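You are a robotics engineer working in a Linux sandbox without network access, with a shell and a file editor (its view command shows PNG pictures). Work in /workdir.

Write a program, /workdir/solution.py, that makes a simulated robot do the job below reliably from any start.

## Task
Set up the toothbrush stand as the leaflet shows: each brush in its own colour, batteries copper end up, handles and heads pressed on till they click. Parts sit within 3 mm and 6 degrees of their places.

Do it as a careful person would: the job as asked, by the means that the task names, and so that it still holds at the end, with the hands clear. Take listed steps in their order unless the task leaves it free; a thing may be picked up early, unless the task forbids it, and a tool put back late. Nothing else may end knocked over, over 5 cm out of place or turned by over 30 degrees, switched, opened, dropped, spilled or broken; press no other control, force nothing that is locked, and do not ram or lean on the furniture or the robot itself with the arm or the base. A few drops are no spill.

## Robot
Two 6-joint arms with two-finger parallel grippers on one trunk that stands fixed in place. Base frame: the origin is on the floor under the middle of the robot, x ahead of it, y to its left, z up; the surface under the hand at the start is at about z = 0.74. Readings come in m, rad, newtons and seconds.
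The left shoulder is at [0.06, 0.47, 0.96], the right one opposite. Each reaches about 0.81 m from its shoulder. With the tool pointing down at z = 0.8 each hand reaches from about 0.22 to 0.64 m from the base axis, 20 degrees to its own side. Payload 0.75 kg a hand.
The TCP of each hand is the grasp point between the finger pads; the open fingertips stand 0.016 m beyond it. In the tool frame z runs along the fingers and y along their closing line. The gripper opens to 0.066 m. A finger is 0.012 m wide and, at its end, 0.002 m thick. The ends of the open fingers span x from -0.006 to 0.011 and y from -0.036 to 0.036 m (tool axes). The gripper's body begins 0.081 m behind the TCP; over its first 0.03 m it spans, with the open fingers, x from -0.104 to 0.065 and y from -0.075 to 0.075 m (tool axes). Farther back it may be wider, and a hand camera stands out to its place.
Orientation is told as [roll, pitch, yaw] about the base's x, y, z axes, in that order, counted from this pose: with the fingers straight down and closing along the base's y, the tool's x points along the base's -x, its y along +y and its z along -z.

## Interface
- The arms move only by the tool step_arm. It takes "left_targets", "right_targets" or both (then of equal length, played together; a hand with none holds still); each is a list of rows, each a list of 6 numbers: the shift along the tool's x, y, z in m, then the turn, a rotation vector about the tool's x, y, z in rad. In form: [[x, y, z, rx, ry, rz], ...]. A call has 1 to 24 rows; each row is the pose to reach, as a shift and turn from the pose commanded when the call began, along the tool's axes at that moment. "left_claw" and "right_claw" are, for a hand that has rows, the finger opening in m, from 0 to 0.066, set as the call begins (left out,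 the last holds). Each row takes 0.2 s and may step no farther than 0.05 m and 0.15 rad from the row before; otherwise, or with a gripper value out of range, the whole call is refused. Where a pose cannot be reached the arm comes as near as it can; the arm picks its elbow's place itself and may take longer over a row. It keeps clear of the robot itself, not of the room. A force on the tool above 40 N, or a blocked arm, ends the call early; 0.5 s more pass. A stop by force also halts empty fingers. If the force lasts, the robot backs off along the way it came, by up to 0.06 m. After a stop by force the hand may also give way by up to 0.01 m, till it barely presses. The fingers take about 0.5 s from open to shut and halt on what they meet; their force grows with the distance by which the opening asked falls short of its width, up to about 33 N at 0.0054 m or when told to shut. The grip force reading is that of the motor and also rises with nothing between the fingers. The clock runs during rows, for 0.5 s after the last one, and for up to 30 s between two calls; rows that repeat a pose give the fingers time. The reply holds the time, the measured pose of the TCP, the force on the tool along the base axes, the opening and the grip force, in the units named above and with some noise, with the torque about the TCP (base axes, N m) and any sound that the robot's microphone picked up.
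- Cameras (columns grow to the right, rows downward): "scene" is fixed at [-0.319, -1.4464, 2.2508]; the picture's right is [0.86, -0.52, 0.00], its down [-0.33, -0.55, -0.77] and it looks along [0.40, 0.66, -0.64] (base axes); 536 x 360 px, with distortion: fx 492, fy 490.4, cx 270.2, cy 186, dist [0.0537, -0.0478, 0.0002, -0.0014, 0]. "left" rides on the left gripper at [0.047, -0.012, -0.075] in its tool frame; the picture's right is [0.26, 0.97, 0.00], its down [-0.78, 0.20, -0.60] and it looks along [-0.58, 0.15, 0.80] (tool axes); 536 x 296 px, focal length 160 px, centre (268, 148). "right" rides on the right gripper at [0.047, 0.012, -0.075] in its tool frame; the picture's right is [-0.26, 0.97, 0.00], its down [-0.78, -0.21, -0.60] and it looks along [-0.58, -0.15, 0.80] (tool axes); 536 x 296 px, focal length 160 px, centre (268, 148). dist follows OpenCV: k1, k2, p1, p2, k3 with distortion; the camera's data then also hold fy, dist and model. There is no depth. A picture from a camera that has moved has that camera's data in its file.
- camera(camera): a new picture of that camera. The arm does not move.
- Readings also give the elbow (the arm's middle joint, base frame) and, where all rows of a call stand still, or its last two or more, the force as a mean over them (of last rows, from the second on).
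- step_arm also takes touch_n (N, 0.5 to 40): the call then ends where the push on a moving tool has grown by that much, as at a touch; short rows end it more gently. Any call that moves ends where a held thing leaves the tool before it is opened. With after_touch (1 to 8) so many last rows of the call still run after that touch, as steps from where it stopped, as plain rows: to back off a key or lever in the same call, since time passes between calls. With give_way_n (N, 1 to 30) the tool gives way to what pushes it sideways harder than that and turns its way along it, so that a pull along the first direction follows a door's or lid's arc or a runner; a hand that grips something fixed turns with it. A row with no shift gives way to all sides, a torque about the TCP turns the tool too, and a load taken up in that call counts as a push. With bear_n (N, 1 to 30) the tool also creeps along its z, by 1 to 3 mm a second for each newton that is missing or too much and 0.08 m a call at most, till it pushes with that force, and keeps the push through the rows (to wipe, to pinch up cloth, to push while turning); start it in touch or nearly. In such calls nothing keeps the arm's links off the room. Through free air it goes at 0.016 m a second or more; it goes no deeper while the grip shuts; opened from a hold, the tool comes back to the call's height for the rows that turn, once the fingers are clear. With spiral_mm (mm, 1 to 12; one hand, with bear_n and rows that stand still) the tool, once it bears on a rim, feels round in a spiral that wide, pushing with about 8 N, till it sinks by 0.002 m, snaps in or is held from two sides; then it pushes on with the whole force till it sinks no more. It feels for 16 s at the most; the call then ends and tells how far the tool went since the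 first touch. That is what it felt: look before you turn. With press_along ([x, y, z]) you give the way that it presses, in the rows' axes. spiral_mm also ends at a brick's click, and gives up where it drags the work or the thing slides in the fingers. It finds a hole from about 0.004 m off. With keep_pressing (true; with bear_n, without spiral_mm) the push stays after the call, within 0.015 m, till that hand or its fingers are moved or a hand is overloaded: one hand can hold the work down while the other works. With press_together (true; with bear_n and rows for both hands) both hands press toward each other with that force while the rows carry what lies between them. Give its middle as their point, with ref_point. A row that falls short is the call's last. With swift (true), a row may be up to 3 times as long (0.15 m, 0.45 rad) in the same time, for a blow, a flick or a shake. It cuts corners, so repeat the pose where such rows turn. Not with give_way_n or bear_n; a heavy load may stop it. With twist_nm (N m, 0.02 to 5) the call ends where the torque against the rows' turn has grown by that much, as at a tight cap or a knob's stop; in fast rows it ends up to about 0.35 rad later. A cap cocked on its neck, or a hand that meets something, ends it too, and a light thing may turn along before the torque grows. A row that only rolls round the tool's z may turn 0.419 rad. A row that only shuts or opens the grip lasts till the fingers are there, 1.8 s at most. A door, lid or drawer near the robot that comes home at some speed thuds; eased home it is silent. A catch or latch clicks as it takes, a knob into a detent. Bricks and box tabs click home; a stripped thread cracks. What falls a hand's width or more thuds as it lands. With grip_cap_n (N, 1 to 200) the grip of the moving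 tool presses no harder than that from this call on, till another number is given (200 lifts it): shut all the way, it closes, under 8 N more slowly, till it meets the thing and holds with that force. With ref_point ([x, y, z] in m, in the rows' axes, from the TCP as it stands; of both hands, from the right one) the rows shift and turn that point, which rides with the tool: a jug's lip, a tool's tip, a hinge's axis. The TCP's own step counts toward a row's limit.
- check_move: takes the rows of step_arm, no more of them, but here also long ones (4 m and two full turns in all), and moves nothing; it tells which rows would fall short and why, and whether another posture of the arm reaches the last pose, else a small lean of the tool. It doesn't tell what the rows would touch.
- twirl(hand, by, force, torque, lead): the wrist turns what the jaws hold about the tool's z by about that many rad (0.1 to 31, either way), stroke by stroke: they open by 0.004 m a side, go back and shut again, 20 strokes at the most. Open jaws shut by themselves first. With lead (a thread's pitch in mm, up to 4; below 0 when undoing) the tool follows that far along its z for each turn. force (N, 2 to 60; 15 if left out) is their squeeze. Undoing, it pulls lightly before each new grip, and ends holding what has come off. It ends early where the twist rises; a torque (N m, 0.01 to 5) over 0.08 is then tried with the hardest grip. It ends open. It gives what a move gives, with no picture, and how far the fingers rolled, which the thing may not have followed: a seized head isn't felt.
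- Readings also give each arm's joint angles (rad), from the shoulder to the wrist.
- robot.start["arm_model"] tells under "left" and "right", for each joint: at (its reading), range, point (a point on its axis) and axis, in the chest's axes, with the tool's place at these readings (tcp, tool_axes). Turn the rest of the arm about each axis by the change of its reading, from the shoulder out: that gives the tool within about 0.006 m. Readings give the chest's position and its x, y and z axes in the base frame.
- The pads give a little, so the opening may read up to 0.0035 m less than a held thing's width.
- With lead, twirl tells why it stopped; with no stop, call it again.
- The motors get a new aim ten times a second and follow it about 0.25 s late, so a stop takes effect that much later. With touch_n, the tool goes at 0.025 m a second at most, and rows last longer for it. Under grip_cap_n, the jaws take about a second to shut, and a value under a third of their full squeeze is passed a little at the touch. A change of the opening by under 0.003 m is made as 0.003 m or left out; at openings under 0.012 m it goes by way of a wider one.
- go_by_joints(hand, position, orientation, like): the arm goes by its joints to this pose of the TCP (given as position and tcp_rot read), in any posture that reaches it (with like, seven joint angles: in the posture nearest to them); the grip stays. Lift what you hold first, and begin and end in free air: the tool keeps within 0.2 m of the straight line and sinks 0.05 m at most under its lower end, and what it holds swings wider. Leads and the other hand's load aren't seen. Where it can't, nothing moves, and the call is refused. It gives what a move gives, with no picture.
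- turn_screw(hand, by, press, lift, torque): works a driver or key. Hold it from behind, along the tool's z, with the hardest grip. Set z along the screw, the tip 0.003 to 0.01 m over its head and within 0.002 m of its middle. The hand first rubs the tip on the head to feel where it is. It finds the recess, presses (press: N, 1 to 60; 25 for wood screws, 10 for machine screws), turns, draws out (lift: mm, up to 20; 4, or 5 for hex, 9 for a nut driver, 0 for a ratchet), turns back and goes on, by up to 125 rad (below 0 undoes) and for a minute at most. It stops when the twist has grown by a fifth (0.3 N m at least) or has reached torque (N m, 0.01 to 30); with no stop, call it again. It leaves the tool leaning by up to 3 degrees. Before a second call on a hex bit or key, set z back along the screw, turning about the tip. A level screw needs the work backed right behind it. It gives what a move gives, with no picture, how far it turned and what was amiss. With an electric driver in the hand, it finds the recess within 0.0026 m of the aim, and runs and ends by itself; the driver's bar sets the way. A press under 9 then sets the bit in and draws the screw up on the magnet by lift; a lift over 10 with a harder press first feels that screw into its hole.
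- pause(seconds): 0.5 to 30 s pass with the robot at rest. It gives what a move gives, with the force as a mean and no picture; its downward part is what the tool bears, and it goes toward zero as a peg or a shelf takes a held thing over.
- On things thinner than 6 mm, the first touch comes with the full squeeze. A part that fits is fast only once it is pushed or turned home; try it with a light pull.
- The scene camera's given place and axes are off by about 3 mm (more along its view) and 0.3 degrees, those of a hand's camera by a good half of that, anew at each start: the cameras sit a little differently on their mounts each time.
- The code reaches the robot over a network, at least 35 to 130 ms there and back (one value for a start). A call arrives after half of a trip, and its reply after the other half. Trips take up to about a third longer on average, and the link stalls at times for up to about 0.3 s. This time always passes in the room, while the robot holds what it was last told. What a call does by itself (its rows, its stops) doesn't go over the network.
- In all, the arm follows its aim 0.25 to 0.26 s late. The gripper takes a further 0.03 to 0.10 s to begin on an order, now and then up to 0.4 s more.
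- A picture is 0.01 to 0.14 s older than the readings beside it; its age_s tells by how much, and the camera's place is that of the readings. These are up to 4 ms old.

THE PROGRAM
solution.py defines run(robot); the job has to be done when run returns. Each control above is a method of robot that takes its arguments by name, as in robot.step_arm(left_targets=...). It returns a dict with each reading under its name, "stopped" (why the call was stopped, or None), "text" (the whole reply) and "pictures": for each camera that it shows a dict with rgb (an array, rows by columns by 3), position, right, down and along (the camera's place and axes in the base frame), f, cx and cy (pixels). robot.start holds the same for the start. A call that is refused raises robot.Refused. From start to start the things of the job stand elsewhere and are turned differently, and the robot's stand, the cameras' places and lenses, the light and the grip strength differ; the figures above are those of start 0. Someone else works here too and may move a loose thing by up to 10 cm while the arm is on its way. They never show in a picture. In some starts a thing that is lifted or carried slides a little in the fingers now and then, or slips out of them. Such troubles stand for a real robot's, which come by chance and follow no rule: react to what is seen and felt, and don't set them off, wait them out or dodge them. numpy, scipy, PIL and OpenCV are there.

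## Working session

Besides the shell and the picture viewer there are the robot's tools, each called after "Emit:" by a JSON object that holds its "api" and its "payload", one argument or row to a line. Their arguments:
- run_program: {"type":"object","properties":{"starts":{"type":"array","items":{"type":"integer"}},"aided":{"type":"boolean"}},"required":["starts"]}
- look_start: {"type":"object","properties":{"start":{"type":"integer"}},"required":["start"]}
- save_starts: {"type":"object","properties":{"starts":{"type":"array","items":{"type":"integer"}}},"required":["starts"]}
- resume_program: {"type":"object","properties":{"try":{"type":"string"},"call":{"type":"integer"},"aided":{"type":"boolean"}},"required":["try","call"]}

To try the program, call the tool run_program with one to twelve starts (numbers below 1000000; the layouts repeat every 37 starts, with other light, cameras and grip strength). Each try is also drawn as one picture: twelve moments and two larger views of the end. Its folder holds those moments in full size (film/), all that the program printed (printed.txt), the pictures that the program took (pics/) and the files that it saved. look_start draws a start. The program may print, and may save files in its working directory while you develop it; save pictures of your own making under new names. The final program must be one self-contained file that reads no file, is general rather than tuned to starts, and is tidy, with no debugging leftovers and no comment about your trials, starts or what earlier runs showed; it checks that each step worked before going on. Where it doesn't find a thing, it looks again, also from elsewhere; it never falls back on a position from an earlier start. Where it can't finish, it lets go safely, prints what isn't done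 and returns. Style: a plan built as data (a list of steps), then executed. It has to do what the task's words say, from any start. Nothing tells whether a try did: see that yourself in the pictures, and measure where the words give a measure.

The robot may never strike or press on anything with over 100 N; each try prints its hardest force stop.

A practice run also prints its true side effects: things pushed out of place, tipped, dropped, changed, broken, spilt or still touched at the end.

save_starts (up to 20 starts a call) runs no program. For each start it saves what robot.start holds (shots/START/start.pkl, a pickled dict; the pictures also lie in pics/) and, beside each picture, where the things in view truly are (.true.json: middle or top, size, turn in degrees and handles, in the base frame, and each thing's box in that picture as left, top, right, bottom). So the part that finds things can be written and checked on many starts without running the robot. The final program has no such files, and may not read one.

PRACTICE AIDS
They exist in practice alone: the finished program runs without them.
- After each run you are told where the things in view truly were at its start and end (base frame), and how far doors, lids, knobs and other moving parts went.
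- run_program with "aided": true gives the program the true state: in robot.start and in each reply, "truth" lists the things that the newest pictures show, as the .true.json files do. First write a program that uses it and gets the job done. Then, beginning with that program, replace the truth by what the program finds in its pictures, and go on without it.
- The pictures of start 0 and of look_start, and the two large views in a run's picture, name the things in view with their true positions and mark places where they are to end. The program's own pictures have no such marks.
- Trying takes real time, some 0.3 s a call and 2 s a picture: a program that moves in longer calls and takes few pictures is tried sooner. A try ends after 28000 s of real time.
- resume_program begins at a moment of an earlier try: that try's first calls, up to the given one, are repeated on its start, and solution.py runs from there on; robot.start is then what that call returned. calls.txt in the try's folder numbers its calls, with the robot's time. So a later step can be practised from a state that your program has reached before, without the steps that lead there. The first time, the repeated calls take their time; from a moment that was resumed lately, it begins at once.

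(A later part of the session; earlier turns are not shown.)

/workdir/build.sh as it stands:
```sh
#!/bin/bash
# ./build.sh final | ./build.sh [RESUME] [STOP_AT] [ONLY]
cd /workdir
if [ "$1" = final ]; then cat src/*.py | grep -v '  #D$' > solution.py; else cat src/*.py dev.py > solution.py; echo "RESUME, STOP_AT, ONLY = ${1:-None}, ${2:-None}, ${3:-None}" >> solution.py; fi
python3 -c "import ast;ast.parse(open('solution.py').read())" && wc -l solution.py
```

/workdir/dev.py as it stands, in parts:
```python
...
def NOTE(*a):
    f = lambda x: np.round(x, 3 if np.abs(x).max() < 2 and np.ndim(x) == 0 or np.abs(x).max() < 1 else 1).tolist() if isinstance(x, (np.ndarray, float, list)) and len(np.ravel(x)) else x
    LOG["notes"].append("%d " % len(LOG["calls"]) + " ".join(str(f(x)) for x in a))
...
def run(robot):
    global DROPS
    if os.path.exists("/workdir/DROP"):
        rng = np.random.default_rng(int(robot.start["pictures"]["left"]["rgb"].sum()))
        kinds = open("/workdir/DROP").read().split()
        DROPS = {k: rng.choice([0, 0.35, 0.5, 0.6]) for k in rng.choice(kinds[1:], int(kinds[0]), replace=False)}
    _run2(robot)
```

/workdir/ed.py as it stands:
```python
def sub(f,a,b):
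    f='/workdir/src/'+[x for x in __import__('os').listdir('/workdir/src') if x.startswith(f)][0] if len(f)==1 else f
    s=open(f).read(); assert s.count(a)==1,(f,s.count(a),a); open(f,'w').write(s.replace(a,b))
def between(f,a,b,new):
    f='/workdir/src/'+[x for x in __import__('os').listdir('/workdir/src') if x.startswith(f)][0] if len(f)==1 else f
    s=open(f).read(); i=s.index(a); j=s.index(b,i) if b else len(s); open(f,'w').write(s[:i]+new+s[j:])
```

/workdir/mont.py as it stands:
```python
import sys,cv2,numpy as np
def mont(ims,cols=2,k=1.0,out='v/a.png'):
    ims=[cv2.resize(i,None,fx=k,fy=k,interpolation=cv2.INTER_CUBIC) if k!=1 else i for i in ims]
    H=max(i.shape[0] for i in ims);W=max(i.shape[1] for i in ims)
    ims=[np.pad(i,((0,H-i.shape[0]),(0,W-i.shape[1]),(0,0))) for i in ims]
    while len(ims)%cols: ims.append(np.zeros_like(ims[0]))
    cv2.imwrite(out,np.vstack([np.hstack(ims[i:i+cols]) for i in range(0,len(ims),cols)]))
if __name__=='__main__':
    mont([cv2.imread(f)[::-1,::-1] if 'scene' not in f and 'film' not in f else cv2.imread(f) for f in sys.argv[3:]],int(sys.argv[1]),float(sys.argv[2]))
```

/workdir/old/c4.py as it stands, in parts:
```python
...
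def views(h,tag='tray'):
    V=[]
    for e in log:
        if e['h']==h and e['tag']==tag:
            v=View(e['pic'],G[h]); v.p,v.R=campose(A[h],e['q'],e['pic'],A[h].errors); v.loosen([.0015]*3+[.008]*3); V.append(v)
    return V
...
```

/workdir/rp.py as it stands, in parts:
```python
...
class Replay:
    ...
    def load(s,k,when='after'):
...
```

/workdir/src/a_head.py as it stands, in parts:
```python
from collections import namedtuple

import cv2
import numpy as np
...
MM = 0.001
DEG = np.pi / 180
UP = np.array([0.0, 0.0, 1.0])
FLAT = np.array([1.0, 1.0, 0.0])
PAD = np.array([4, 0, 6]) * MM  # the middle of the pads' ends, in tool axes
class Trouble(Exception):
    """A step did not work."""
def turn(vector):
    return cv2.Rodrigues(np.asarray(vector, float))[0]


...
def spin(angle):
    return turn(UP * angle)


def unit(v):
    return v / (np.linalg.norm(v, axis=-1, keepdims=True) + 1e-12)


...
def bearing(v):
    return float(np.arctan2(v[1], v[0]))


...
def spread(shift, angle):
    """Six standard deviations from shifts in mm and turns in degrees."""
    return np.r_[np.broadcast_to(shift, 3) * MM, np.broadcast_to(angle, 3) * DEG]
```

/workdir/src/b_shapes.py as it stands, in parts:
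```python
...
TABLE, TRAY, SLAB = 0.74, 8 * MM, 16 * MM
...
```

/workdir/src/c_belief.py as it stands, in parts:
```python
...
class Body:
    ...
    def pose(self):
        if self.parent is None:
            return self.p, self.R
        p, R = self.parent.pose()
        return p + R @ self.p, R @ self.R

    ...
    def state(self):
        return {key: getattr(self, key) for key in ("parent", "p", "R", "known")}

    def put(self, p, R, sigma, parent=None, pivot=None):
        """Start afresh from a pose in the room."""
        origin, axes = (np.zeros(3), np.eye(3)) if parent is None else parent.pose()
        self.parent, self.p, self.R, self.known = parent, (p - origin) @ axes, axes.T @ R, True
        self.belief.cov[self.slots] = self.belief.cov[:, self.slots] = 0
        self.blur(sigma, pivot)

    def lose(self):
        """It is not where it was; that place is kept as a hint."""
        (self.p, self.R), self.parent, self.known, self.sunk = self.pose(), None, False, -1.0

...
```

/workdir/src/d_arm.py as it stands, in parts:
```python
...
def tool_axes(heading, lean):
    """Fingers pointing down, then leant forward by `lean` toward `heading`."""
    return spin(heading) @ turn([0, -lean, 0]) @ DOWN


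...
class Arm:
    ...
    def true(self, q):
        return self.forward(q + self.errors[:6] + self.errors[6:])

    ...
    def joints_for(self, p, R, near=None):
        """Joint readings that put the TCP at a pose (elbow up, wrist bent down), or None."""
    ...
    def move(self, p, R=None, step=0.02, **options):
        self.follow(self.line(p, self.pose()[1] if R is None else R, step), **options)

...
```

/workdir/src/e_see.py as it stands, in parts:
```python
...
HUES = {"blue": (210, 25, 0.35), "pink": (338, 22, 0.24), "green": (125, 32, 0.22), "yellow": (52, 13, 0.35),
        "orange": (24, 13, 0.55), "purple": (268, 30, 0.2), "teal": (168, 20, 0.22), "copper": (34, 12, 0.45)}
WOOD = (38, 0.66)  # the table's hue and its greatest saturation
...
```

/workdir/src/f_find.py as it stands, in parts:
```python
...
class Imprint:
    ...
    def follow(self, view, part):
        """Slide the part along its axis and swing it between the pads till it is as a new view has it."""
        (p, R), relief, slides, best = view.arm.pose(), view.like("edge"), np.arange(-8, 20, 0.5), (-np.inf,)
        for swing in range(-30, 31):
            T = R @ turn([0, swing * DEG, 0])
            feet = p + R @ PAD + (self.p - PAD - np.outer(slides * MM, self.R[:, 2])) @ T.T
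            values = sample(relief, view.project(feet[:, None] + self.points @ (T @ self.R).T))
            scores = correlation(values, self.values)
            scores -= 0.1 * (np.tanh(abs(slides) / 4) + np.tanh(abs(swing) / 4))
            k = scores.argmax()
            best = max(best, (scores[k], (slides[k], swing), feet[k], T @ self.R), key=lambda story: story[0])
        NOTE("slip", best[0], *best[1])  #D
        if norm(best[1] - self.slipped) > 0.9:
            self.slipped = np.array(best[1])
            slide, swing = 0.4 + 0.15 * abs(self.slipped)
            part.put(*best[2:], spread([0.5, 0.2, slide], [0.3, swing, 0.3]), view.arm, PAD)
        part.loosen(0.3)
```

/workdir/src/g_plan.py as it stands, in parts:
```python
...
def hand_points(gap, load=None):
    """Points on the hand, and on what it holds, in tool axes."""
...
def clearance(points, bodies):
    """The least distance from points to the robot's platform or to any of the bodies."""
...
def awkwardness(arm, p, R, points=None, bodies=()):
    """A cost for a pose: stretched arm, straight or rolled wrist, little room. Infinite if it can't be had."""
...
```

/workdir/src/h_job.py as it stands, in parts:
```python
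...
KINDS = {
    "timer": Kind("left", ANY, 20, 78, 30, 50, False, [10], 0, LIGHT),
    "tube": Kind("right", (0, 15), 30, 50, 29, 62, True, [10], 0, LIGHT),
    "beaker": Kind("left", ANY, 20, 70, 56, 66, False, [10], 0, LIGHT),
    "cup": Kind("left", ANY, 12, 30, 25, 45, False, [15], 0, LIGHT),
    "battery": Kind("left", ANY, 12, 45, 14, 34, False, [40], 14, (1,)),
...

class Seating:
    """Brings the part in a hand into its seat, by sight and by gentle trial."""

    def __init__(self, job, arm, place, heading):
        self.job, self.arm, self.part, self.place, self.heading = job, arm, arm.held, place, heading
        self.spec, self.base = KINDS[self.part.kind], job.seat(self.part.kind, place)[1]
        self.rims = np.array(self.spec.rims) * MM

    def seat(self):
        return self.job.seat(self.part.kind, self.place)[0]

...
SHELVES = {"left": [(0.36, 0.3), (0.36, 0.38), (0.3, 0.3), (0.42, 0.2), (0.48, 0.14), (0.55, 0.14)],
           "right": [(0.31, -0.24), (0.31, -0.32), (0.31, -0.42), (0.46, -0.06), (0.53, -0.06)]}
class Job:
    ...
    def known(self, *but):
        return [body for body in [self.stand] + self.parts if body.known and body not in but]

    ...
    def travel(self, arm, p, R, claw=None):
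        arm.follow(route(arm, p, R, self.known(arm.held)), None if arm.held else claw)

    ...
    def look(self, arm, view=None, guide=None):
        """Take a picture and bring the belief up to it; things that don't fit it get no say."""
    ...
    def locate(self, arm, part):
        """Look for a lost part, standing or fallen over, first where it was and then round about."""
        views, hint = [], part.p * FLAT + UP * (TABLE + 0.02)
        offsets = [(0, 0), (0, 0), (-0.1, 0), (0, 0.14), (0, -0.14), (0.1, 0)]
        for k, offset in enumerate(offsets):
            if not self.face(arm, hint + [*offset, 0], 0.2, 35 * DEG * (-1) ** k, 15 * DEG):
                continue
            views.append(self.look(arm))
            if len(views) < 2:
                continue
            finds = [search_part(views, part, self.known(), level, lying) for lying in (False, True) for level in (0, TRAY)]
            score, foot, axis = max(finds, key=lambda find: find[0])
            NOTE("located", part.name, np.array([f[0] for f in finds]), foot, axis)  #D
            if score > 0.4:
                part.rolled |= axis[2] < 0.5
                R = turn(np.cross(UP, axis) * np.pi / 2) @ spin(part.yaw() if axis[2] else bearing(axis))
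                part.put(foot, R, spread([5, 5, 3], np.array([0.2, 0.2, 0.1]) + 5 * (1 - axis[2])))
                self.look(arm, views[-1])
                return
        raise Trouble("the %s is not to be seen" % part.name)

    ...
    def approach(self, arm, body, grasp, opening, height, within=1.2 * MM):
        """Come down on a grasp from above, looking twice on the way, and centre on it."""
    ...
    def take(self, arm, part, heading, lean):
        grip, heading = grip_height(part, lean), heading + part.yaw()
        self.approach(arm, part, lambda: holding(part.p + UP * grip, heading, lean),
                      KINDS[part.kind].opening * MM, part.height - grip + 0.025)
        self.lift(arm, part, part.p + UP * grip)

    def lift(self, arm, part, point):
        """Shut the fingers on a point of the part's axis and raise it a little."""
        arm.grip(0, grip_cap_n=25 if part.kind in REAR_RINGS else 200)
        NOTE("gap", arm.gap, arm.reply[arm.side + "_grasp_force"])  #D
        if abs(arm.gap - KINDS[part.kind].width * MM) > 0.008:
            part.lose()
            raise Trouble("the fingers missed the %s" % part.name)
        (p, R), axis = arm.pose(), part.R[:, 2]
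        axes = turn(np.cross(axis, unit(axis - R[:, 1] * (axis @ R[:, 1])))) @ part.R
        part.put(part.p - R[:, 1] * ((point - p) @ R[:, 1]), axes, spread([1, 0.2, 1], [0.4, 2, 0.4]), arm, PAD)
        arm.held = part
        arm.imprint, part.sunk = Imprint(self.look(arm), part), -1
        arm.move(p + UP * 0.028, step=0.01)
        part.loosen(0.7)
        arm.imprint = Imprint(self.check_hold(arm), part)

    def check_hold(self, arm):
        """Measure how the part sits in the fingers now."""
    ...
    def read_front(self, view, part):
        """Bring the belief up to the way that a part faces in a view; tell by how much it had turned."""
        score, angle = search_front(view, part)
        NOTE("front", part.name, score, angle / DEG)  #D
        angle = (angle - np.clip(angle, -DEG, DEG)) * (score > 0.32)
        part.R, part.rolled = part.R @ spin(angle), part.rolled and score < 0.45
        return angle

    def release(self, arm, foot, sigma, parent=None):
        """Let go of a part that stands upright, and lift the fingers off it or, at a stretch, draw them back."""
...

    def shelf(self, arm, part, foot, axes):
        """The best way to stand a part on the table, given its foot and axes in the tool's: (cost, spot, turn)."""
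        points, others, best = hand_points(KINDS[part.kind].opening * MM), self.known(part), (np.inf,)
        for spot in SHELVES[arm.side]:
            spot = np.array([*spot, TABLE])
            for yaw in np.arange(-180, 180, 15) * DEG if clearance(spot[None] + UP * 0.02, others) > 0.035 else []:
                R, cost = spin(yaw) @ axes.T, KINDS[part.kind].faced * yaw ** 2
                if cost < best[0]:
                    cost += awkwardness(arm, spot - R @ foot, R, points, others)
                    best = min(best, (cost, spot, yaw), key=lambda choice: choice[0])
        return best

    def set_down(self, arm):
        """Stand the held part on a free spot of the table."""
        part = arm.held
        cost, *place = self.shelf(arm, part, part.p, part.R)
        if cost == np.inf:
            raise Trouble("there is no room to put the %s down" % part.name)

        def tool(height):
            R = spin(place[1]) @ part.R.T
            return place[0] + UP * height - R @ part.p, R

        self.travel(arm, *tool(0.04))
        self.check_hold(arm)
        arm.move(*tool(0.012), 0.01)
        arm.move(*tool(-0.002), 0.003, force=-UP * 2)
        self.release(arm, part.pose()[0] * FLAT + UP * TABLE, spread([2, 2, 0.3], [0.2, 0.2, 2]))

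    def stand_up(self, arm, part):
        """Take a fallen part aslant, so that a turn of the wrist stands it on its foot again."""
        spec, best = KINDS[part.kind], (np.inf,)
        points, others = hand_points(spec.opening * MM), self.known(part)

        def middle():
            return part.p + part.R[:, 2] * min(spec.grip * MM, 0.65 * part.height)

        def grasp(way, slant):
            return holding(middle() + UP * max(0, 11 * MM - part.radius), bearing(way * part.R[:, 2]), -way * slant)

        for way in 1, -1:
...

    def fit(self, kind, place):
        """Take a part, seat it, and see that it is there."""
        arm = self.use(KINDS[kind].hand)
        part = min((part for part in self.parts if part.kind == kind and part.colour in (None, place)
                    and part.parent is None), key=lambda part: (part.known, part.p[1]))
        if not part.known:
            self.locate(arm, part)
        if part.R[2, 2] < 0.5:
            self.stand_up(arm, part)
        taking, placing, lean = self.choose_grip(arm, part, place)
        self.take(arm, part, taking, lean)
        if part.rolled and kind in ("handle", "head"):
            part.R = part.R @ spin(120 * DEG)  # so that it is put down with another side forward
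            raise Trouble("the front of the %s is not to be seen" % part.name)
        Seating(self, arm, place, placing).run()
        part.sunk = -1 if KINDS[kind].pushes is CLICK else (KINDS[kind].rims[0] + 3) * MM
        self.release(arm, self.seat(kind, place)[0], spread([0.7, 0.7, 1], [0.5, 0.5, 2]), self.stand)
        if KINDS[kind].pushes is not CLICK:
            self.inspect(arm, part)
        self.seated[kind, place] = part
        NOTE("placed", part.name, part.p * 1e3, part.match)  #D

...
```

```bash
cd /workdir && cat > z2.py <<'E'
from ed import *
sub('e','"teal": (168, 20, 0.22)','"teal": (165, 23, 0.22)')
sub('a','from collections import namedtuple\n','from collections import namedtuple\nfrom itertools import product\n')
sub('f','np.arange(-8, 20, 0.5)','np.arange(-8, 34, 0.5)')
sub('h','''

class Seating:''','''

def lying_grip(part, foot, axis, way, lean, tilt):
    """The TCP pose that takes a lying part: leant along its axis, tilted about it, the fingertips just off the table."""
    spec, R = KINDS[part.kind], turn(axis * tilt) @ tool_axes(bearing(way * axis), lean)
    rise = max(0, (11 + spec.opening / 2 * abs(tilt)) * MM - part.radius)
    return foot + axis * min(spec.grip * MM, 0.65 * part.height) + UP * rise - R @ PAD, R


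class Seating:''')
between('h','    def shelf(self, arm, part, foot, axes):','    def fit(self, kind, place):','''    def shelf(self, arm, part, foot, axes):
        """The best way to put down a part that has this foot and these axes in the tool's frame.

        It is stood up or, failing that, laid where it can be stood up from: (cost, its foot, its axis, the tool's axes).
        """
        points, others, best = hand_points(KINDS[part.kind].opening * MM), self.known(part), (np.inf,)
        spots = [np.array([*spot, TABLE]) for spot in SHELVES[arm.side]]
        spots = [spot for spot in spots if clearance(spot[None] + UP * 0.02, others) > 0.04]
        for lying, spot, yaw in product((False, True), spots, np.arange(-180, 180, 15) * DEG):
            if lying:
                R = tool_axes(yaw, np.arctan(-axes[2, 2] / axes[0, 2]))
                axis = unit(R @ axes[:, 2] * FLAT)
                cost, spot = 30, spot + UP * part.radius - axis * part.height / 2
                if cost < best[0]:
                    cost += min(awkwardness(arm, *lying_grip(part, spot, axis, way, -way * 40 * DEG, 0), points, others)
                                for way in (1, -1))
            else:
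                cost, axis, R = KINDS[part.kind].faced * yaw ** 2, UP, spin(yaw) @ axes.T
            if cost < best[0]:
                cost += awkwardness(arm, spot - R @ foot, R, points, others)
                best = min(best, (cost, spot, axis, R), key=lambda choice: choice[0])
        return best

    def set_down(self, arm):
        """Put the held part on a free spot of the table."""
        part = arm.held
        best = self.shelf(arm, part, part.p, part.R)
        if best[0] == np.inf:
            raise Trouble("there is no room to put the %s down" % part.name)
        _, foot, axis, axes = best
        NOTE("shelf", best[0], foot, axis)  #D

        def tool(height):
            R = turn(np.cross(axes @ part.R[:, 2], axis)) @ axes
            return foot + UP * height - R @ part.p, R

        self.travel(arm, *tool(0.04))
        self.check_hold(arm)
        arm.move(*tool(0.012), 0.01)
        arm.move(*tool(-0.002), 0.003, force=-UP * 2)
        self.release(arm, part.pose()[0] * FLAT + UP * TABLE, spread([2, 2, 0.3], [0.2, 0.2, 2]))
        if not axis[2]:
            part.lose()

    def pick_up(self, arm, part):
        """Take a fallen part, if possible so far aslant that a turn of the wrist stands it up, and put it down."""
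        opening, best = KINDS[part.kind].opening * MM, (np.inf,)
        points, others = hand_points(opening), self.known(part)
        tilts = np.array([0, 15, -15] if part.radius > 0.01 else [0]) * DEG
        for grip in product((1, -1), np.arange(-60, 61, 15) * DEG, tilts):
            p, R = lying_grip(part, part.p, part.R[:, 2], *grip)
            cost = awkwardness(arm, p, R, points, others) + 10 * abs(grip[2])
            if cost < best[0]:
                best = min(best, (cost + self.shelf(arm, part, (part.p - p) @ R, R.T @ part.R)[0], grip))
        if best[0] == np.inf:
            raise Trouble("the %s lies where the hand can't take it" % part.name)
        NOTE("pick up", part.name, best[0], np.array(best[1]))  #D
        self.approach(arm, part, lambda: lying_grip(part, part.p, part.R[:, 2], *best[1]), opening, part.radius + 0.025)
        self.lift(arm, part)
        self.set_down(arm)

    def ready(self, arm, part):
        """Have a part stand where it is known to be."""
        for _ in range(3):
            if not part.known:
                self.locate(arm, part)
            if part.R[2, 2] > 0.5:
                return
            self.pick_up(arm, part)
        raise Trouble("the %s does not stay upright" % part.name)

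''')
sub('h','''        if not part.known:
            self.locate(arm, part)
        if part.R[2, 2] < 0.5:
            self.stand_up(arm, part)
''','''        self.ready(arm, part)
''')
sub('h','''        self.lift(arm, part, part.p + UP * grip)

    def lift(self, arm, part, point):
        """Shut the fingers on a point of the part's axis and raise it a little."""''','''        self.lift(arm, part)

    def lift(self, arm, part):
        """Shut the fingers on a part and raise it a little."""''')
sub('h','''        axes = turn(np.cross(axis''','''        point = part.p + axis * ((p + R @ PAD - part.p) @ axis)
        axes = turn(np.cross(axis''')
sub('h','''                part.put(foot, R, spread([5, 5, 3], np.array([0.2, 0.2, 0.1]) + 5 * (1 - axis[2])))
                self.look(arm, views[-1])
''','''                part.put(foot, R, spread([5, 5, 3], [0.2, 0.2, 0.1] if axis[2] else [1, 1, 5]))
                self.look(arm, views[-1])
                if part.kind == "tube" and axis[2]:
                    self.read_front(views[-1], part)
''')
E
python3 z2.py && cat > z3.py <<'E'
from rp import *
import time
R=Replay('025_start53'); job=R.job
k=[i for i,sn in enumerate(R.L['snaps']) if sn['call']<=100][-1]; R.load(k)
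class Done(Exception): pass
def ap(arm,body,grasp,*a): 
    p,Rr=grasp(); global res; res=(arm.joints_for(p,Rr),job.shelf(arm,body,(body.p-p)@Rr,Rr.T@body.R)); raise Done
job.approach=ap
np.set_printoptions(precision=2,suppress=True,linewidth=200)
kind,spots=(('battery',[(0.45,0.25),(0.55,0.18),(0.45,0.08)]),('timer',[(0.52,0.19),(0.6,0.19)]),('head',[(0.36,-0.22),(0.48,-0.1)]),('handle',[(0.35,-0.25),(0.5,-0.1)]))[int(sys.argv[1])]
if 1:
  part=[p for p in job.parts if p.kind==kind][0]; arm=job.arms[KINDS[kind].hand]; keep=part.state()
  for s in spots:
    out=[];t=time.time()
    for a in range(0,360,45):
        axis=spin(a*DEG)[:,0]; part.parent=None; part.p=np.array([*s,TABLE+part.radius])-axis*part.height/2; part.R=turn(np.cross(UP,axis)*np.pi/2)@spin(a*DEG)
        try: job.pick_up(arm,part)
        except Done: out.append('%.0f+%.0f'%(awkwardness(arm,*arm.true(res[0])[:2]),res[1][0]))
        except Trouble: out.append('--')
    print(kind,s,*out,'%.1fs'%((time.time()-t)/8))
  part.__dict__.update(keep)
E
nproc; for i in 0 1 2 3; do OMP_NUM_THREADS=1 python3 z3.py $i & done; wait
```

```text
2
head (0.36, -0.22) 0+31 0+31 0+31 0+30 0+31 0+31 0+31 0+31 4.3s
head (0.48, -0.1) 0+31 0+31 5+30 2+31 0+31 0+31 1+30 2+31 3.2s
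handle (0.35, -0.25) 0+31 0+31 0+6 3+2 4+2 8+6 10+7 0+30 9.5s
handle (0.5, -0.1) 0+31 3+31 2+31 4+6 0+31 0+31 0+31 3+31 3.3s
battery (0.45, 0.25) 1+1 0+1 0+30 24+0 0+30 0+30 0+1 1+1 5.7s
battery (0.55, 0.18) 0+31 2+31 0+31 15+0 5+0 1+0 1+31 0+31 4.7s
battery (0.45, 0.08) 1+31 2+1 2+0 1+31 1+31 2+30 1+31 2+31 3.3s
timer (0.52, 0.19) 4+11 2+10 2+11 7+0 5+0 1+0 3+1 0+31 10.9s
timer (0.6, 0.19) 1+31 5+11 0+11 1+31 1+0 1+0 1+30 3+31 4.1s
```

```bash
cd /workdir && python3 - <<'E'
from ed import *
sub('h','axis * min(spec.grip * MM, 0.65 * part.height) + UP','axis * np.clip(spec.grip * MM, 26 * MM, 0.65 * part.height) + UP')
sub('h','-way * 40 * DEG','-way * 45 * DEG')
sub('dev.py','rng.choice([0, 0.35, 0.5, 0.6])','rng.choice([0, 0.35, 0.45, 0.5, 0.6])')
E
for i in 2 3; do OMP_NUM_THREADS=1 python3 z3.py $i & done; wait; ./build.sh
```

```text
head (0.36, -0.22) 0+34 0+34 0+34 2+2 10+2 0+33 0+33 0+33 1.7s
head (0.48, -0.1) 1+34 1+34 1+33 2+34 0+34 0+34 0+33 2+33 1.1s
handle (0.35, -0.25) 0+34 0+34 0+6 3+2 4+2 8+6 10+7 0+33 3.9s
handle (0.5, -0.1) 0+33 3+33 2+33 4+6 0+34 0+33 0+33 3+33 1.6s
1658 solution.py
```

Emit:
{"api": "run_program", "payload": {
  "starts": [0,1,2,3,4,5,6,7],
  "aided": true
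}}

```text
start 0: the program ran to its end; ended at 160 s after 90 calls; force stops 0; side effects: none; picture: runs/028_start0/film.png
truly, at the start (base frame, m): toothbrush stand middle [0.559, 0.062, 0.755], turned -107.0 degrees; sand timer middle [0.728, 0.313, 0.79], turned -92.0 degrees; mint toothpaste tube middle [0.64, -0.28, 0.81], turned -90.0 degrees; rinsing beaker middle [0.732, 0.428, 0.788], turned -92.0 degrees; battery cup middle [0.619, 0.346, 0.769], turned -92.0 degrees; battery cup middle [0.624, 0.474, 0.769], turned -92.0 degrees; battery cup middle [0.616, 0.282, 0.769], turned -92.0 degrees; toothbrush battery middle [0.529, 0.349, 0.773], turned -92.0 degrees; battery cup middle [0.621, 0.41, 0.769], turned -92.0 degrees; toothbrush battery middle [0.526, 0.285, 0.773], turned -92.0 degrees; brush handle middle [0.535, -0.248, 0.8], turned -90.0 degrees; brush head middle [0.428, -0.376, 0.785], turned -90.0 degrees; brush handle middle [0.535, -0.376, 0.8], turned -90.0 degrees; brush head middle [0.428, -0.312, 0.785], turned -90.0 degrees; brush handle middle [0.535, -0.184, 0.8], turned -90.0 degrees; brush head middle [0.428, -0.248, 0.785], turned -90.0 degrees
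truly, at the end (base frame, m): toothbrush stand middle [0.318, 0.045, 0.755], turned -79.0 degrees; sand timer middle [0.728, 0.313, 0.79], turned -92.0 degrees; mint toothpaste tube middle [0.64, -0.28, 0.81], turned -90.0 degrees; rinsing beaker middle [0.667, -0.1, 0.766], turned -68.0 degrees; battery cup middle [0.619, 0.346, 0.769], turned -92.0 degrees; battery cup middle [0.624, 0.474, 0.769], turned -92.0 degrees; battery cup middle [0.585, 0.301, 0.761], turned -122.0 degrees; toothbrush battery middle [0.529, 0.349, 0.773], turned -92.0 degrees; battery cup middle [0.621, 0.41, 0.769], turned -92.0 degrees; toothbrush battery middle [0.526, 0.285, 0.773], turned -92.0 degrees; brush handle middle [0.535, -0.248, 0.8], turned -90.0 degrees; brush head middle [0.428, -0.376, 0.785], turned -90.0 degrees; brush handle middle [0.535, -0.376, 0.8], turned -90.0 degrees; brush head middle [0.428, -0.312, 0.785], turned -90.0 degrees; brush handle middle [0.535, -0.184, 0.8], turned -90.0 degrees; brush head middle [0.428, -0.248, 0.785], turned -90.0 degrees
Trouble in fit beaker None - the beaker slipped from the fingers
Trouble in fit beaker None - the beaker lies where the hand can't take it
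Trouble in fit beaker None - the beaker lies where the hand can't take it
Trouble in fit beaker None - the beaker lies where the hand can't take it
Trouble in fit beaker None - the beaker lies where the hand can't take it
Trouble in fit beaker None - the beaker lies where the hand can't take it
Not done: fit beaker; fit timer; fit tube; fit cup yellow; fit cup green; fit cup pink; fit cup blue; fit battery yellow; fit battery green; fit battery pink; fit battery blue; drag right; fit handle blue; fit handle pink; fit handle green; fit handle yellow; fit head blue; fit head pink; fit head green; fit head yellow; park right; park left

start 1: the program ran to its end; ended at 759 s after 495 calls; force stops 0; side effects: none; picture: runs/028_start1/film.png
truly, at the start (base frame, m): toothbrush stand middle [0.607, 0.042, 0.755], turned -89.0 degrees; sand timer middle [0.761, 0.383, 0.79], turned -70.0 degrees; mint toothpaste tube middle [0.637, -0.272, 0.81], turned -89.0 degrees; rinsing beaker middle [0.721, 0.491, 0.788], turned -70.0 degrees; battery cup middle [0.648, 0.372, 0.769], turned -70.0 degrees; toothbrush battery middle [0.519, 0.461, 0.773], turned -70.0 degrees; battery cup middle [0.604, 0.492, 0.769], turned -70.0 degrees; toothbrush battery middle [0.541, 0.401, 0.773], turned -70.0 degrees; battery cup middle [0.67, 0.312, 0.769], turned -70.0 degrees; toothbrush battery middle [0.563, 0.341, 0.773], turned -70.0 degrees; battery cup middle [0.626, 0.432, 0.769], turned -70.0 degrees; toothbrush battery middle [0.585, 0.281, 0.773], turned -70.0 degrees; brush handle middle [0.531, -0.242, 0.8], turned -89.0 degrees; brush handle middle [0.533, -0.37, 0.8], turned -89.0 degrees; brush handle middle [0.531, -0.178, 0.8], turned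 -89.0 degrees; brush head middle [0.424, -0.243, 0.785], turned -89.0 degrees
truly, at the end (base frame, m): toothbrush stand middle [0.314, -0.009, 0.755], turned -74.0 degrees; sand timer middle [0.32, 0.086, 0.798], turned -40.0 degrees; mint toothpaste tube middle [0.343, 0.005, 0.818], turned -72.0 degrees; rinsing beaker middle [0.367, -0.085, 0.796], turned -83.0 degrees; battery cup middle [0.251, 0.074, 0.777], turned -43.0 degrees; toothbrush battery middle [0.252, 0.074, 0.785], turned -132.0 degrees; battery cup middle [0.269, 0.012, 0.777], turned -101.0 degrees; toothbrush battery middle [0.269, 0.013, 0.785], turned -116.0 degrees; battery cup middle [0.286, -0.05, 0.777], turned -74.0 degrees; toothbrush battery middle [0.287, -0.05, 0.785], turned -100.0 degrees; battery cup middle [0.305, -0.113, 0.777], turned -103.0 degrees; toothbrush battery middle [0.305, -0.112, 0.785], turned -112.0 degrees; brush handle middle [0.446, -0.17, 0.761], turned 44.0 degrees; brush head middle [0.426, -0.371, 0.785], turned -89.0 degrees; brush handle middle [0.533, -0.37, 0.8], turned -89.0 degrees; brush head middle [0.425, -0.307, 0.785], turned -89.0 degrees
Trouble in fit tube None - the tube slipped from the fingers
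Trouble in fit cup yellow - the yellow cup slipped from the fingers
Trouble in fit handle blue - the blue handle slipped from the fingers
Trouble in fit handle blue - the blue handle lies where the hand can't take it
Trouble in fit handle blue - the blue handle lies where the hand can't take it
Trouble in fit handle blue - the blue handle lies where the hand can't take it
Trouble in fit handle blue - the blue handle lies where the hand can't take it
Trouble in fit handle blue - the blue handle lies where the hand can't take it
Not done: fit handle blue; fit handle pink; fit handle green; fit handle yellow; fit head blue; fit head pink; fit head green; fit head yellow; park right; park left

start 2: the program ran to its end; ended at 1103 s after 681 calls; force stops 1, the hardest at 40 N; side effects: none; picture: runs/028_start2/film.png
truly, at the start (base frame, m): toothbrush stand middle [0.536, 0.069, 0.755], turned -78.0 degrees; sand timer middle [0.712, 0.315, 0.79], turned -98.0 degrees; mint toothpaste tube middle [0.64, -0.28, 0.81], turned -90.0 degrees; rinsing beaker middle [0.727, 0.429, 0.788], turned -98.0 degrees; battery cup middle [0.607, 0.357, 0.769], turned -98.0 degrees; toothbrush battery middle [0.535, 0.496, 0.773], turned -98.0 degrees; battery cup middle [0.624, 0.484, 0.769], turned -98.0 degrees; toothbrush battery middle [0.526, 0.433, 0.773], turned -98.0 degrees; battery cup middle [0.598, 0.294, 0.769], turned -98.0 degrees; toothbrush battery middle [0.518, 0.369, 0.773], turned -98.0 degrees; battery cup middle [0.615, 0.421, 0.769], turned -98.0 degrees; toothbrush battery middle [0.509, 0.306, 0.773], turned -98.0 degrees; brush handle middle [0.535, -0.248, 0.8], turned -90.0 degrees; brush head middle [0.428, -0.376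, 0.785], turned -90.0 degrees; brush handle middle [0.535, -0.376, 0.8], turned -90.0 degrees; brush head middle [0.428, -0.312, 0.785], turned -90.0 degrees
truly, at the end (base frame, m): toothbrush stand middle [0.326, -0.014, 0.755], turned -72.0 degrees; sand timer middle [0.329, 0.082, 0.798], turned 143.0 degrees; mint toothpaste tube middle [0.355, 0.001, 0.818], turned -72.0 degrees; rinsing beaker middle [0.382, -0.088, 0.796], turned -110.0 degrees; battery cup middle [0.26, 0.067, 0.777], turned -65.0 degrees; toothbrush battery middle [0.261, 0.067, 0.785], turned -158.0 degrees; battery cup middle [0.28, 0.006, 0.777], turned -109.0 degrees; toothbrush battery middle [0.28, 0.006, 0.785], turned -113.0 degrees; battery cup middle [0.3, -0.056, 0.777], turned -76.0 degrees; toothbrush battery middle [0.3, -0.056, 0.785], turned -111.0 degrees; battery cup middle [0.321, -0.118, 0.777], turned 178.0 degrees; toothbrush battery middle [0.321, -0.118, 0.785], turned -85.0 degrees; brush handle middle [0.26, 0.067, 0.842], turned -73.0 degrees; brush head middle [0.532, -0.056, 0.748], turned -177.0 degrees; brush handle middle [0.28, 0.006, 0.842], turned -72.0 degrees; brush head middle [0.428, -0.3, 0.785], turned -91.0 degrees
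Trouble in drag left - the stand is not where it was
Trouble in fit timer None - the timer slipped from the fingers
Trouble in fit cup yellow - the yellow cup slipped from the fingers
Trouble in fit head blue - the blue head slipped from the fingers
Trouble in fit head blue - the blue head is not where it was
Trouble in fit head blue - the blue head is not where it was
Trouble in fit head blue - the blue head lies where the hand can't take it
Trouble in fit head blue - the blue head lies where the hand can't take it
Trouble in fit head blue - the blue head lies where the hand can't take it
Not done: fit head blue; fit head pink; fit head green; fit head yellow; park right; park left

start 3: the program ran to its end; ended at 1167 s after 727 calls; force stops 0; side effects: none; picture: runs/028_start3/film.png
truly, at the start (base frame, m): toothbrush stand middle [0.587, 0.05, 0.755], turned -80.0 degrees; sand timer middle [0.742, 0.313, 0.79], turned -100.0 degrees; mint toothpaste tube middle [0.64, -0.28, 0.81], turned -90.0 degrees; rinsing beaker middle [0.761, 0.426, 0.788], turned -100.0 degrees; battery cup middle [0.638, 0.359, 0.769], turned -100.0 degrees; toothbrush battery middle [0.571, 0.5, 0.773], turned -100.0 degrees; battery cup middle [0.659, 0.485, 0.769], turned -100.0 degrees; toothbrush battery middle [0.56, 0.437, 0.773], turned -100.0 degrees; battery cup middle [0.627, 0.296, 0.769], turned -100.0 degrees; toothbrush battery middle [0.549, 0.374, 0.773], turned -100.0 degrees; battery cup middle [0.649, 0.422, 0.769], turned -100.0 degrees; toothbrush battery middle [0.538, 0.311, 0.773], turned -100.0 degrees; brush handle middle [0.535, -0.248, 0.8], turned -90.0 degrees; brush head middle [0.428, -0.376, 0.785], turned -90.0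 degrees; brush handle middle [0.535, -0.376, 0.8], turned -90.0 degrees; brush head middle [0.428, -0.312, 0.785], turned -90.0 degrees
truly, at the end (base frame, m): toothbrush stand middle [0.312, -0.022, 0.755], turned -75.0 degrees; sand timer middle [0.319, 0.073, 0.798], turned -53.0 degrees; mint toothpaste tube middle [0.341, -0.008, 0.818], turned -72.0 degrees; rinsing beaker middle [0.364, -0.098, 0.796], turned -98.0 degrees; battery cup middle [0.284, -0.062, 0.777], turned -77.0 degrees; battery cup middle [0.301, -0.125, 0.777], turned -53.0 degrees; brush handle middle [0.25, 0.062, 0.842], turned -74.0 degrees; brush head middle [0.248, 0.062, 0.913], turned -75.0 degrees; brush handle middle [0.267, -0.001, 0.842], turned -74.0 degrees; brush head middle [0.265, -0.001, 0.913], turned -75.0 degrees; brush handle middle [0.284, -0.062, 0.842], turned -74.0 degrees; brush head middle [0.282, -0.063, 0.913], turned -75.0 degrees; brush handle middle [0.301, -0.125, 0.842], turned -75.0 degrees; brush head middle [0.299, -0.125, 0.913], turned -74.0 degrees; brush board middle [0.539, -0.282, 0.752], turned -90.0 degrees; battery board middle [0.662, 0.387, 0.75], turned -100.0 degrees
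Trouble in fit tube None - the stand is not where it was
Trouble in fit tube None - the stand is not where it was
Trouble in fit cup yellow - the yellow cup is not where it was

start 4: the program ran to its end; ended at 446 s after 260 calls; force stops 0; side effects: none; picture: runs/028_start4/film.png
truly, at the start (base frame, m): toothbrush stand middle [0.562, 0.061, 0.755], turned -80.0 degrees; sand timer middle [0.766, 0.356, 0.79], turned -89.0 degrees; mint toothpaste tube middle [0.64, -0.28, 0.81], turned -90.0 degrees; rinsing beaker middle [0.763, 0.471, 0.788], turned -89.0 degrees; battery cup middle [0.655, 0.381, 0.769], turned -89.0 degrees; battery cup middle [0.652, 0.509, 0.769], turned -89.0 degrees; toothbrush battery middle [0.563, 0.442, 0.773], turned -89.0 degrees; battery cup middle [0.656, 0.317, 0.769], turned -89.0 degrees; toothbrush battery middle [0.565, 0.379, 0.773], turned -89.0 degrees; battery cup middle [0.653, 0.445, 0.769], turned -89.0 degrees; toothbrush battery middle [0.567, 0.315, 0.773], turned -89.0 degrees; brush handle middle [0.535, -0.248, 0.8], turned -90.0 degrees; brush head middle [0.428, -0.376, 0.785], turned -90.0 degrees; brush handle middle [0.535, -0.376, 0.8], turned -90.0 degrees; brush head middle [0.428, -0.312, 0.785], turned -90.0 degrees; brush handle middle [0.535, -0.184, 0.8], turned -90.0 degrees
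truly, at the end (base frame, m): toothbrush stand middle [0.33, 0.044, 0.755], turned -84.0 degrees; sand timer middle [0.766, 0.356, 0.79], turned -89.0 degrees; mint toothpaste tube middle [0.64, -0.28, 0.81], turned -90.0 degrees; rinsing beaker middle [0.553, 0.137, 0.78], turned -62.0 degrees; battery cup middle [0.632, 0.366, 0.769], turned -84.0 degrees; battery cup middle [0.652, 0.509, 0.769], turned -89.0 degrees; toothbrush battery middle [0.563, 0.442, 0.773], turned -89.0 degrees; battery cup middle [0.656, 0.317, 0.769], turned -89.0 degrees; battery cup middle [0.653, 0.445, 0.769], turned -89.0 degrees; toothbrush battery middle [0.567, 0.315, 0.773], turned -89.0 degrees; brush handle middle [0.535, -0.248, 0.8], turned -90.0 degrees; brush head middle [0.428, -0.376, 0.785], turned -90.0 degrees; brush handle middle [0.535, -0.376, 0.8], turned -90.0 degrees; brush head middle [0.428, -0.312, 0.785], turned -90.0 degrees; brush handle middle [0.535, -0.184, 0.8], turned -90.0 degrees; brush handle middle [0.535, -0.312, 0.8], turned -90.0 degrees
truly, parts that move: radiator bleed key turns from 0 (shut) to 90 (open) degrees: -0 at the start, -0 to -0 on the way, -0 at the end
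Trouble in fit beaker None - the beaker slipped from the fingers
Trouble in fit beaker None - the beaker is not where it was
Trouble in fit beaker None - the beaker does not go in
Trouble in fit beaker None - the beaker is not where it was
Trouble in fit beaker None - the beaker is not where it was
Trouble in fit beaker None - the beaker is not where it was
Not done: fit beaker; fit timer; fit tube; fit cup yellow; fit cup green; fit cup pink; fit cup blue; fit battery yellow; fit battery green; fit battery pink; fit battery blue; drag right; fit handle blue; fit handle pink; fit handle green; fit handle yellow; fit head blue; fit head pink; fit head green; fit head yellow; park right; park left

start 5: the program ran to its end; ended at 284 s after 165 calls; force stops 0; side effects: none; picture: runs/028_start5/film.png
truly, at the start (base frame, m): toothbrush stand middle [0.574, 0.048, 0.755], turned -95.0 degrees; sand timer middle [0.757, 0.33, 0.79], turned -89.0 degrees; mint toothpaste tube middle [0.64, -0.28, 0.81], turned -90.0 degrees; rinsing beaker middle [0.756, 0.445, 0.788], turned -89.0 degrees; battery cup middle [0.647, 0.357, 0.769], turned -89.0 degrees; toothbrush battery middle [0.555, 0.484, 0.773], turned -89.0 degrees; battery cup middle [0.645, 0.485, 0.769], turned -89.0 degrees; toothbrush battery middle [0.556, 0.42, 0.773], turned -89.0 degrees; battery cup middle [0.647, 0.293, 0.769], turned -89.0 degrees; toothbrush battery middle [0.557, 0.356, 0.773], turned -89.0 degrees; battery cup middle [0.646, 0.421, 0.769], turned -89.0 degrees; toothbrush battery middle [0.557, 0.292, 0.773], turned -89.0 degrees; brush handle middle [0.535, -0.248, 0.8], turned -90.0 degrees; brush head middle [0.428, -0.376, 0.785], turned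 -90.0 degrees; brush handle middle [0.535, -0.376, 0.8], turned -90.0 degrees; brush head middle [0.428, -0.312, 0.785], turned -90.0 degrees
truly, at the end (base frame, m): toothbrush stand middle [0.332, 0.035, 0.755], turned -89.0 degrees; sand timer middle [0.363, 0.125, 0.798], turned -59.0 degrees; mint toothpaste tube middle [0.625, -0.236, 0.81], turned -170.0 degrees; rinsing beaker middle [0.363, -0.054, 0.796], turned -104.0 degrees; battery cup middle [0.647, 0.357, 0.769], turned -89.0 degrees; toothbrush battery middle [0.555, 0.484, 0.773], turned -89.0 degrees; battery cup middle [0.645, 0.485, 0.769], turned -89.0 degrees; toothbrush battery middle [0.556, 0.42, 0.773], turned -89.0 degrees; battery cup middle [0.647, 0.293, 0.769], turned -89.0 degrees; toothbrush battery middle [0.557, 0.356, 0.773], turned -89.0 degrees; battery cup middle [0.646, 0.421, 0.769], turned -89.0 degrees; toothbrush battery middle [0.557, 0.292, 0.773], turned -89.0 degrees; brush handle middle [0.535, -0.248, 0.8], turned -90.0 degrees; brush head middle [0.428, -0.376, 0.785], turned -90.0 degrees; brush handle middle [0.535, -0.376, 0.8], turned -90.0 degrees; brush head middle [0.428, -0.312, 0.785], turned -90.0 degrees
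Trouble in fit tube None - the tube slipped from the fingers
Trouble in fit tube None - the tube is not where it was
Trouble in fit tube None - the tube is not where it was
Trouble in fit tube None - the tube is not where it was
Trouble in fit tube None - the tube is not where it was
Trouble in fit tube None - the tube is not where it was
Not done: fit tube; fit cup yellow; fit cup green; fit cup pink; fit cup blue; fit battery yellow; fit battery green; fit battery pink; fit battery blue; drag right; fit handle blue; fit handle pink; fit handle green; fit handle yellow; fit head blue; fit head pink; fit head green; fit head yellow; park right; park left

start 6: the program ran to its end; ended at 1228 s after 776 calls; force stops 0; side effects: none; picture: runs/028_start6/film.png
truly, at the start (base frame, m): toothbrush stand middle [0.559, 0.034, 0.755], turned -86.0 degrees; sand timer middle [0.757, 0.388, 0.79], turned -69.0 degrees; mint toothpaste tube middle [0.64, -0.28, 0.81], turned -90.0 degrees; rinsing beaker middle [0.716, 0.496, 0.788], turned -69.0 degrees; battery cup middle [0.644, 0.375, 0.769], turned -69.0 degrees; toothbrush battery middle [0.515, 0.462, 0.773], turned -69.0 degrees; battery cup middle [0.599, 0.495, 0.769], turned -69.0 degrees; toothbrush battery middle [0.537, 0.403, 0.773], turned -69.0 degrees; battery cup middle [0.667, 0.315, 0.769], turned -69.0 degrees; toothbrush battery middle [0.56, 0.343, 0.773], turned -69.0 degrees; battery cup middle [0.622, 0.435, 0.769], turned -69.0 degrees; toothbrush battery middle [0.583, 0.283, 0.773], turned -69.0 degrees; brush handle middle [0.535, -0.248, 0.8], turned -90.0 degrees; brush head middle [0.428, -0.376, 0.785], turned -90.0 degrees; brush handle middle [0.535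, -0.376, 0.8], turned -90.0 degrees; brush head middle [0.428, -0.312, 0.785], turned -90.0 degrees
truly, at the end (base frame, m): toothbrush stand middle [0.328, -0.013, 0.755], turned -77.0 degrees; sand timer middle [0.339, 0.081, 0.798], turned -38.0 degrees; mint toothpaste tube middle [0.358, -0.001, 0.818], turned -77.0 degrees; rinsing beaker middle [0.377, -0.092, 0.796], turned -87.0 degrees; battery cup middle [0.269, 0.073, 0.777], turned -41.0 degrees; toothbrush battery middle [0.269, 0.072, 0.785], turned -131.0 degrees; battery cup middle [0.285, 0.01, 0.777], turned -83.0 degrees; toothbrush battery middle [0.285, 0.01, 0.785], turned -147.0 degrees; battery cup middle [0.299, -0.053, 0.777], turned -86.0 degrees; toothbrush battery middle [0.299, -0.052, 0.785], turned -117.0 degrees; battery cup middle [0.313, -0.117, 0.777], turned -118.0 degrees; toothbrush battery middle [0.313, -0.117, 0.785], turned 119.0 degrees; brush handle middle [0.269, 0.073, 0.842], turned -77.0 degrees; brush head middle [0.317, -0.314, 0.777], turned 180.0 degrees; brush handle middle [0.285, 0.01, 0.842], turned -77.0 degrees; brush head middle [0.428, -0.312, 0.785], turned -90.0 degrees
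Trouble in drag left - the stand is not where it was
Trouble in fit timer None - the timer slipped from the fingers
Trouble in fit battery yellow - the battery slipped from the fingers
Trouble in fit head blue - the blue head slipped from the fingers
Trouble in fit head blue - the front of the blue head is not to be seen
Trouble in fit head blue - the front of the blue head is not to be seen
Trouble in fit head blue - the front of the blue head is not to be seen
Trouble in fit head blue - the front of the blue head is not to be seen
Trouble in fit head blue - the front of the blue head is not to be seen
Not done: fit head blue; fit head pink; fit head green; fit head yellow; park right; park left

start 7: the program ran to its end; ended at 210 s after 117 calls; force stops 0; side effects: none; picture: runs/028_start7/film.png
truly, at the start (base frame, m): toothbrush stand middle [0.593, 0.044, 0.755], turned -99.0 degrees; sand timer middle [0.75, 0.381, 0.79], turned -71.0 degrees; mint toothpaste tube middle [0.64, -0.28, 0.81], turned -90.0 degrees; rinsing beaker middle [0.713, 0.49, 0.788], turned -71.0 degrees; battery cup middle [0.637, 0.373, 0.769], turned -71.0 degrees; toothbrush battery middle [0.511, 0.466, 0.773], turned -71.0 degrees; battery cup middle [0.596, 0.494, 0.769], turned -71.0 degrees; toothbrush battery middle [0.531, 0.405, 0.773], turned -71.0 degrees; battery cup middle [0.657, 0.312, 0.769], turned -71.0 degrees; toothbrush battery middle [0.551, 0.344, 0.773], turned -71.0 degrees; battery cup middle [0.616, 0.434, 0.769], turned -71.0 degrees; toothbrush battery middle [0.572, 0.284, 0.773], turned -71.0 degrees; brush handle middle [0.535, -0.248, 0.8], turned -90.0 degrees; brush head middle [0.428, -0.376, 0.785], turned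 -90.0 degrees; brush handle middle [0.535, -0.376, 0.8], turned -90.0 degrees; brush head middle [0.428, -0.312, 0.785], turned -90.0 degrees
truly, at the end (base frame, m): toothbrush stand middle [0.331, 0.04, 0.755], turned -89.0 degrees; sand timer middle [0.551, 0.218, 0.755], turned -75.0 degrees; mint toothpaste tube middle [0.64, -0.28, 0.81], turned -90.0 degrees; rinsing beaker middle [0.363, -0.048, 0.796], turned -100.0 degrees; battery cup middle [0.637, 0.373, 0.769], turned -71.0 degrees; toothbrush battery middle [0.511, 0.466, 0.773], turned -71.0 degrees; battery cup middle [0.596, 0.494, 0.769], turned -71.0 degrees; toothbrush battery middle [0.531, 0.405, 0.773], turned -71.0 degrees; battery cup middle [0.657, 0.312, 0.769], turned -71.0 degrees; toothbrush battery middle [0.551, 0.344, 0.773], turned -71.0 degrees; battery cup middle [0.616, 0.434, 0.769], turned -71.0 degrees; toothbrush battery middle [0.572, 0.284, 0.773], turned -71.0 degrees; brush handle middle [0.535, -0.248, 0.8], turned -90.0 degrees; brush head middle [0.428, -0.376, 0.785], turned -90.0 degrees; brush handle middle [0.535, -0.376, 0.8], turned -90.0 degrees; brush head middle [0.428, -0.312, 0.785], turned -90.0 degrees
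Trouble in fit timer None - the timer slipped from the fingers
Trouble in fit timer None - the timer lies where the hand can't take it
Trouble in fit timer None - the timer lies where the hand can't take it
Trouble in fit timer None - the timer lies where the hand can't take it
Trouble in fit timer None - the timer lies where the hand can't take it
Trouble in fit timer None - the timer lies where the hand can't take it
Not done: fit timer; fit tube; fit cup yellow; fit cup green; fit cup pink; fit cup blue; fit battery yellow; fit battery green; fit battery pink; fit battery blue; drag right; fit handle blue; fit handle pink; fit handle green; fit handle yellow; fit head blue; fit head pink; fit head green; fit head yellow; park right; park left
```

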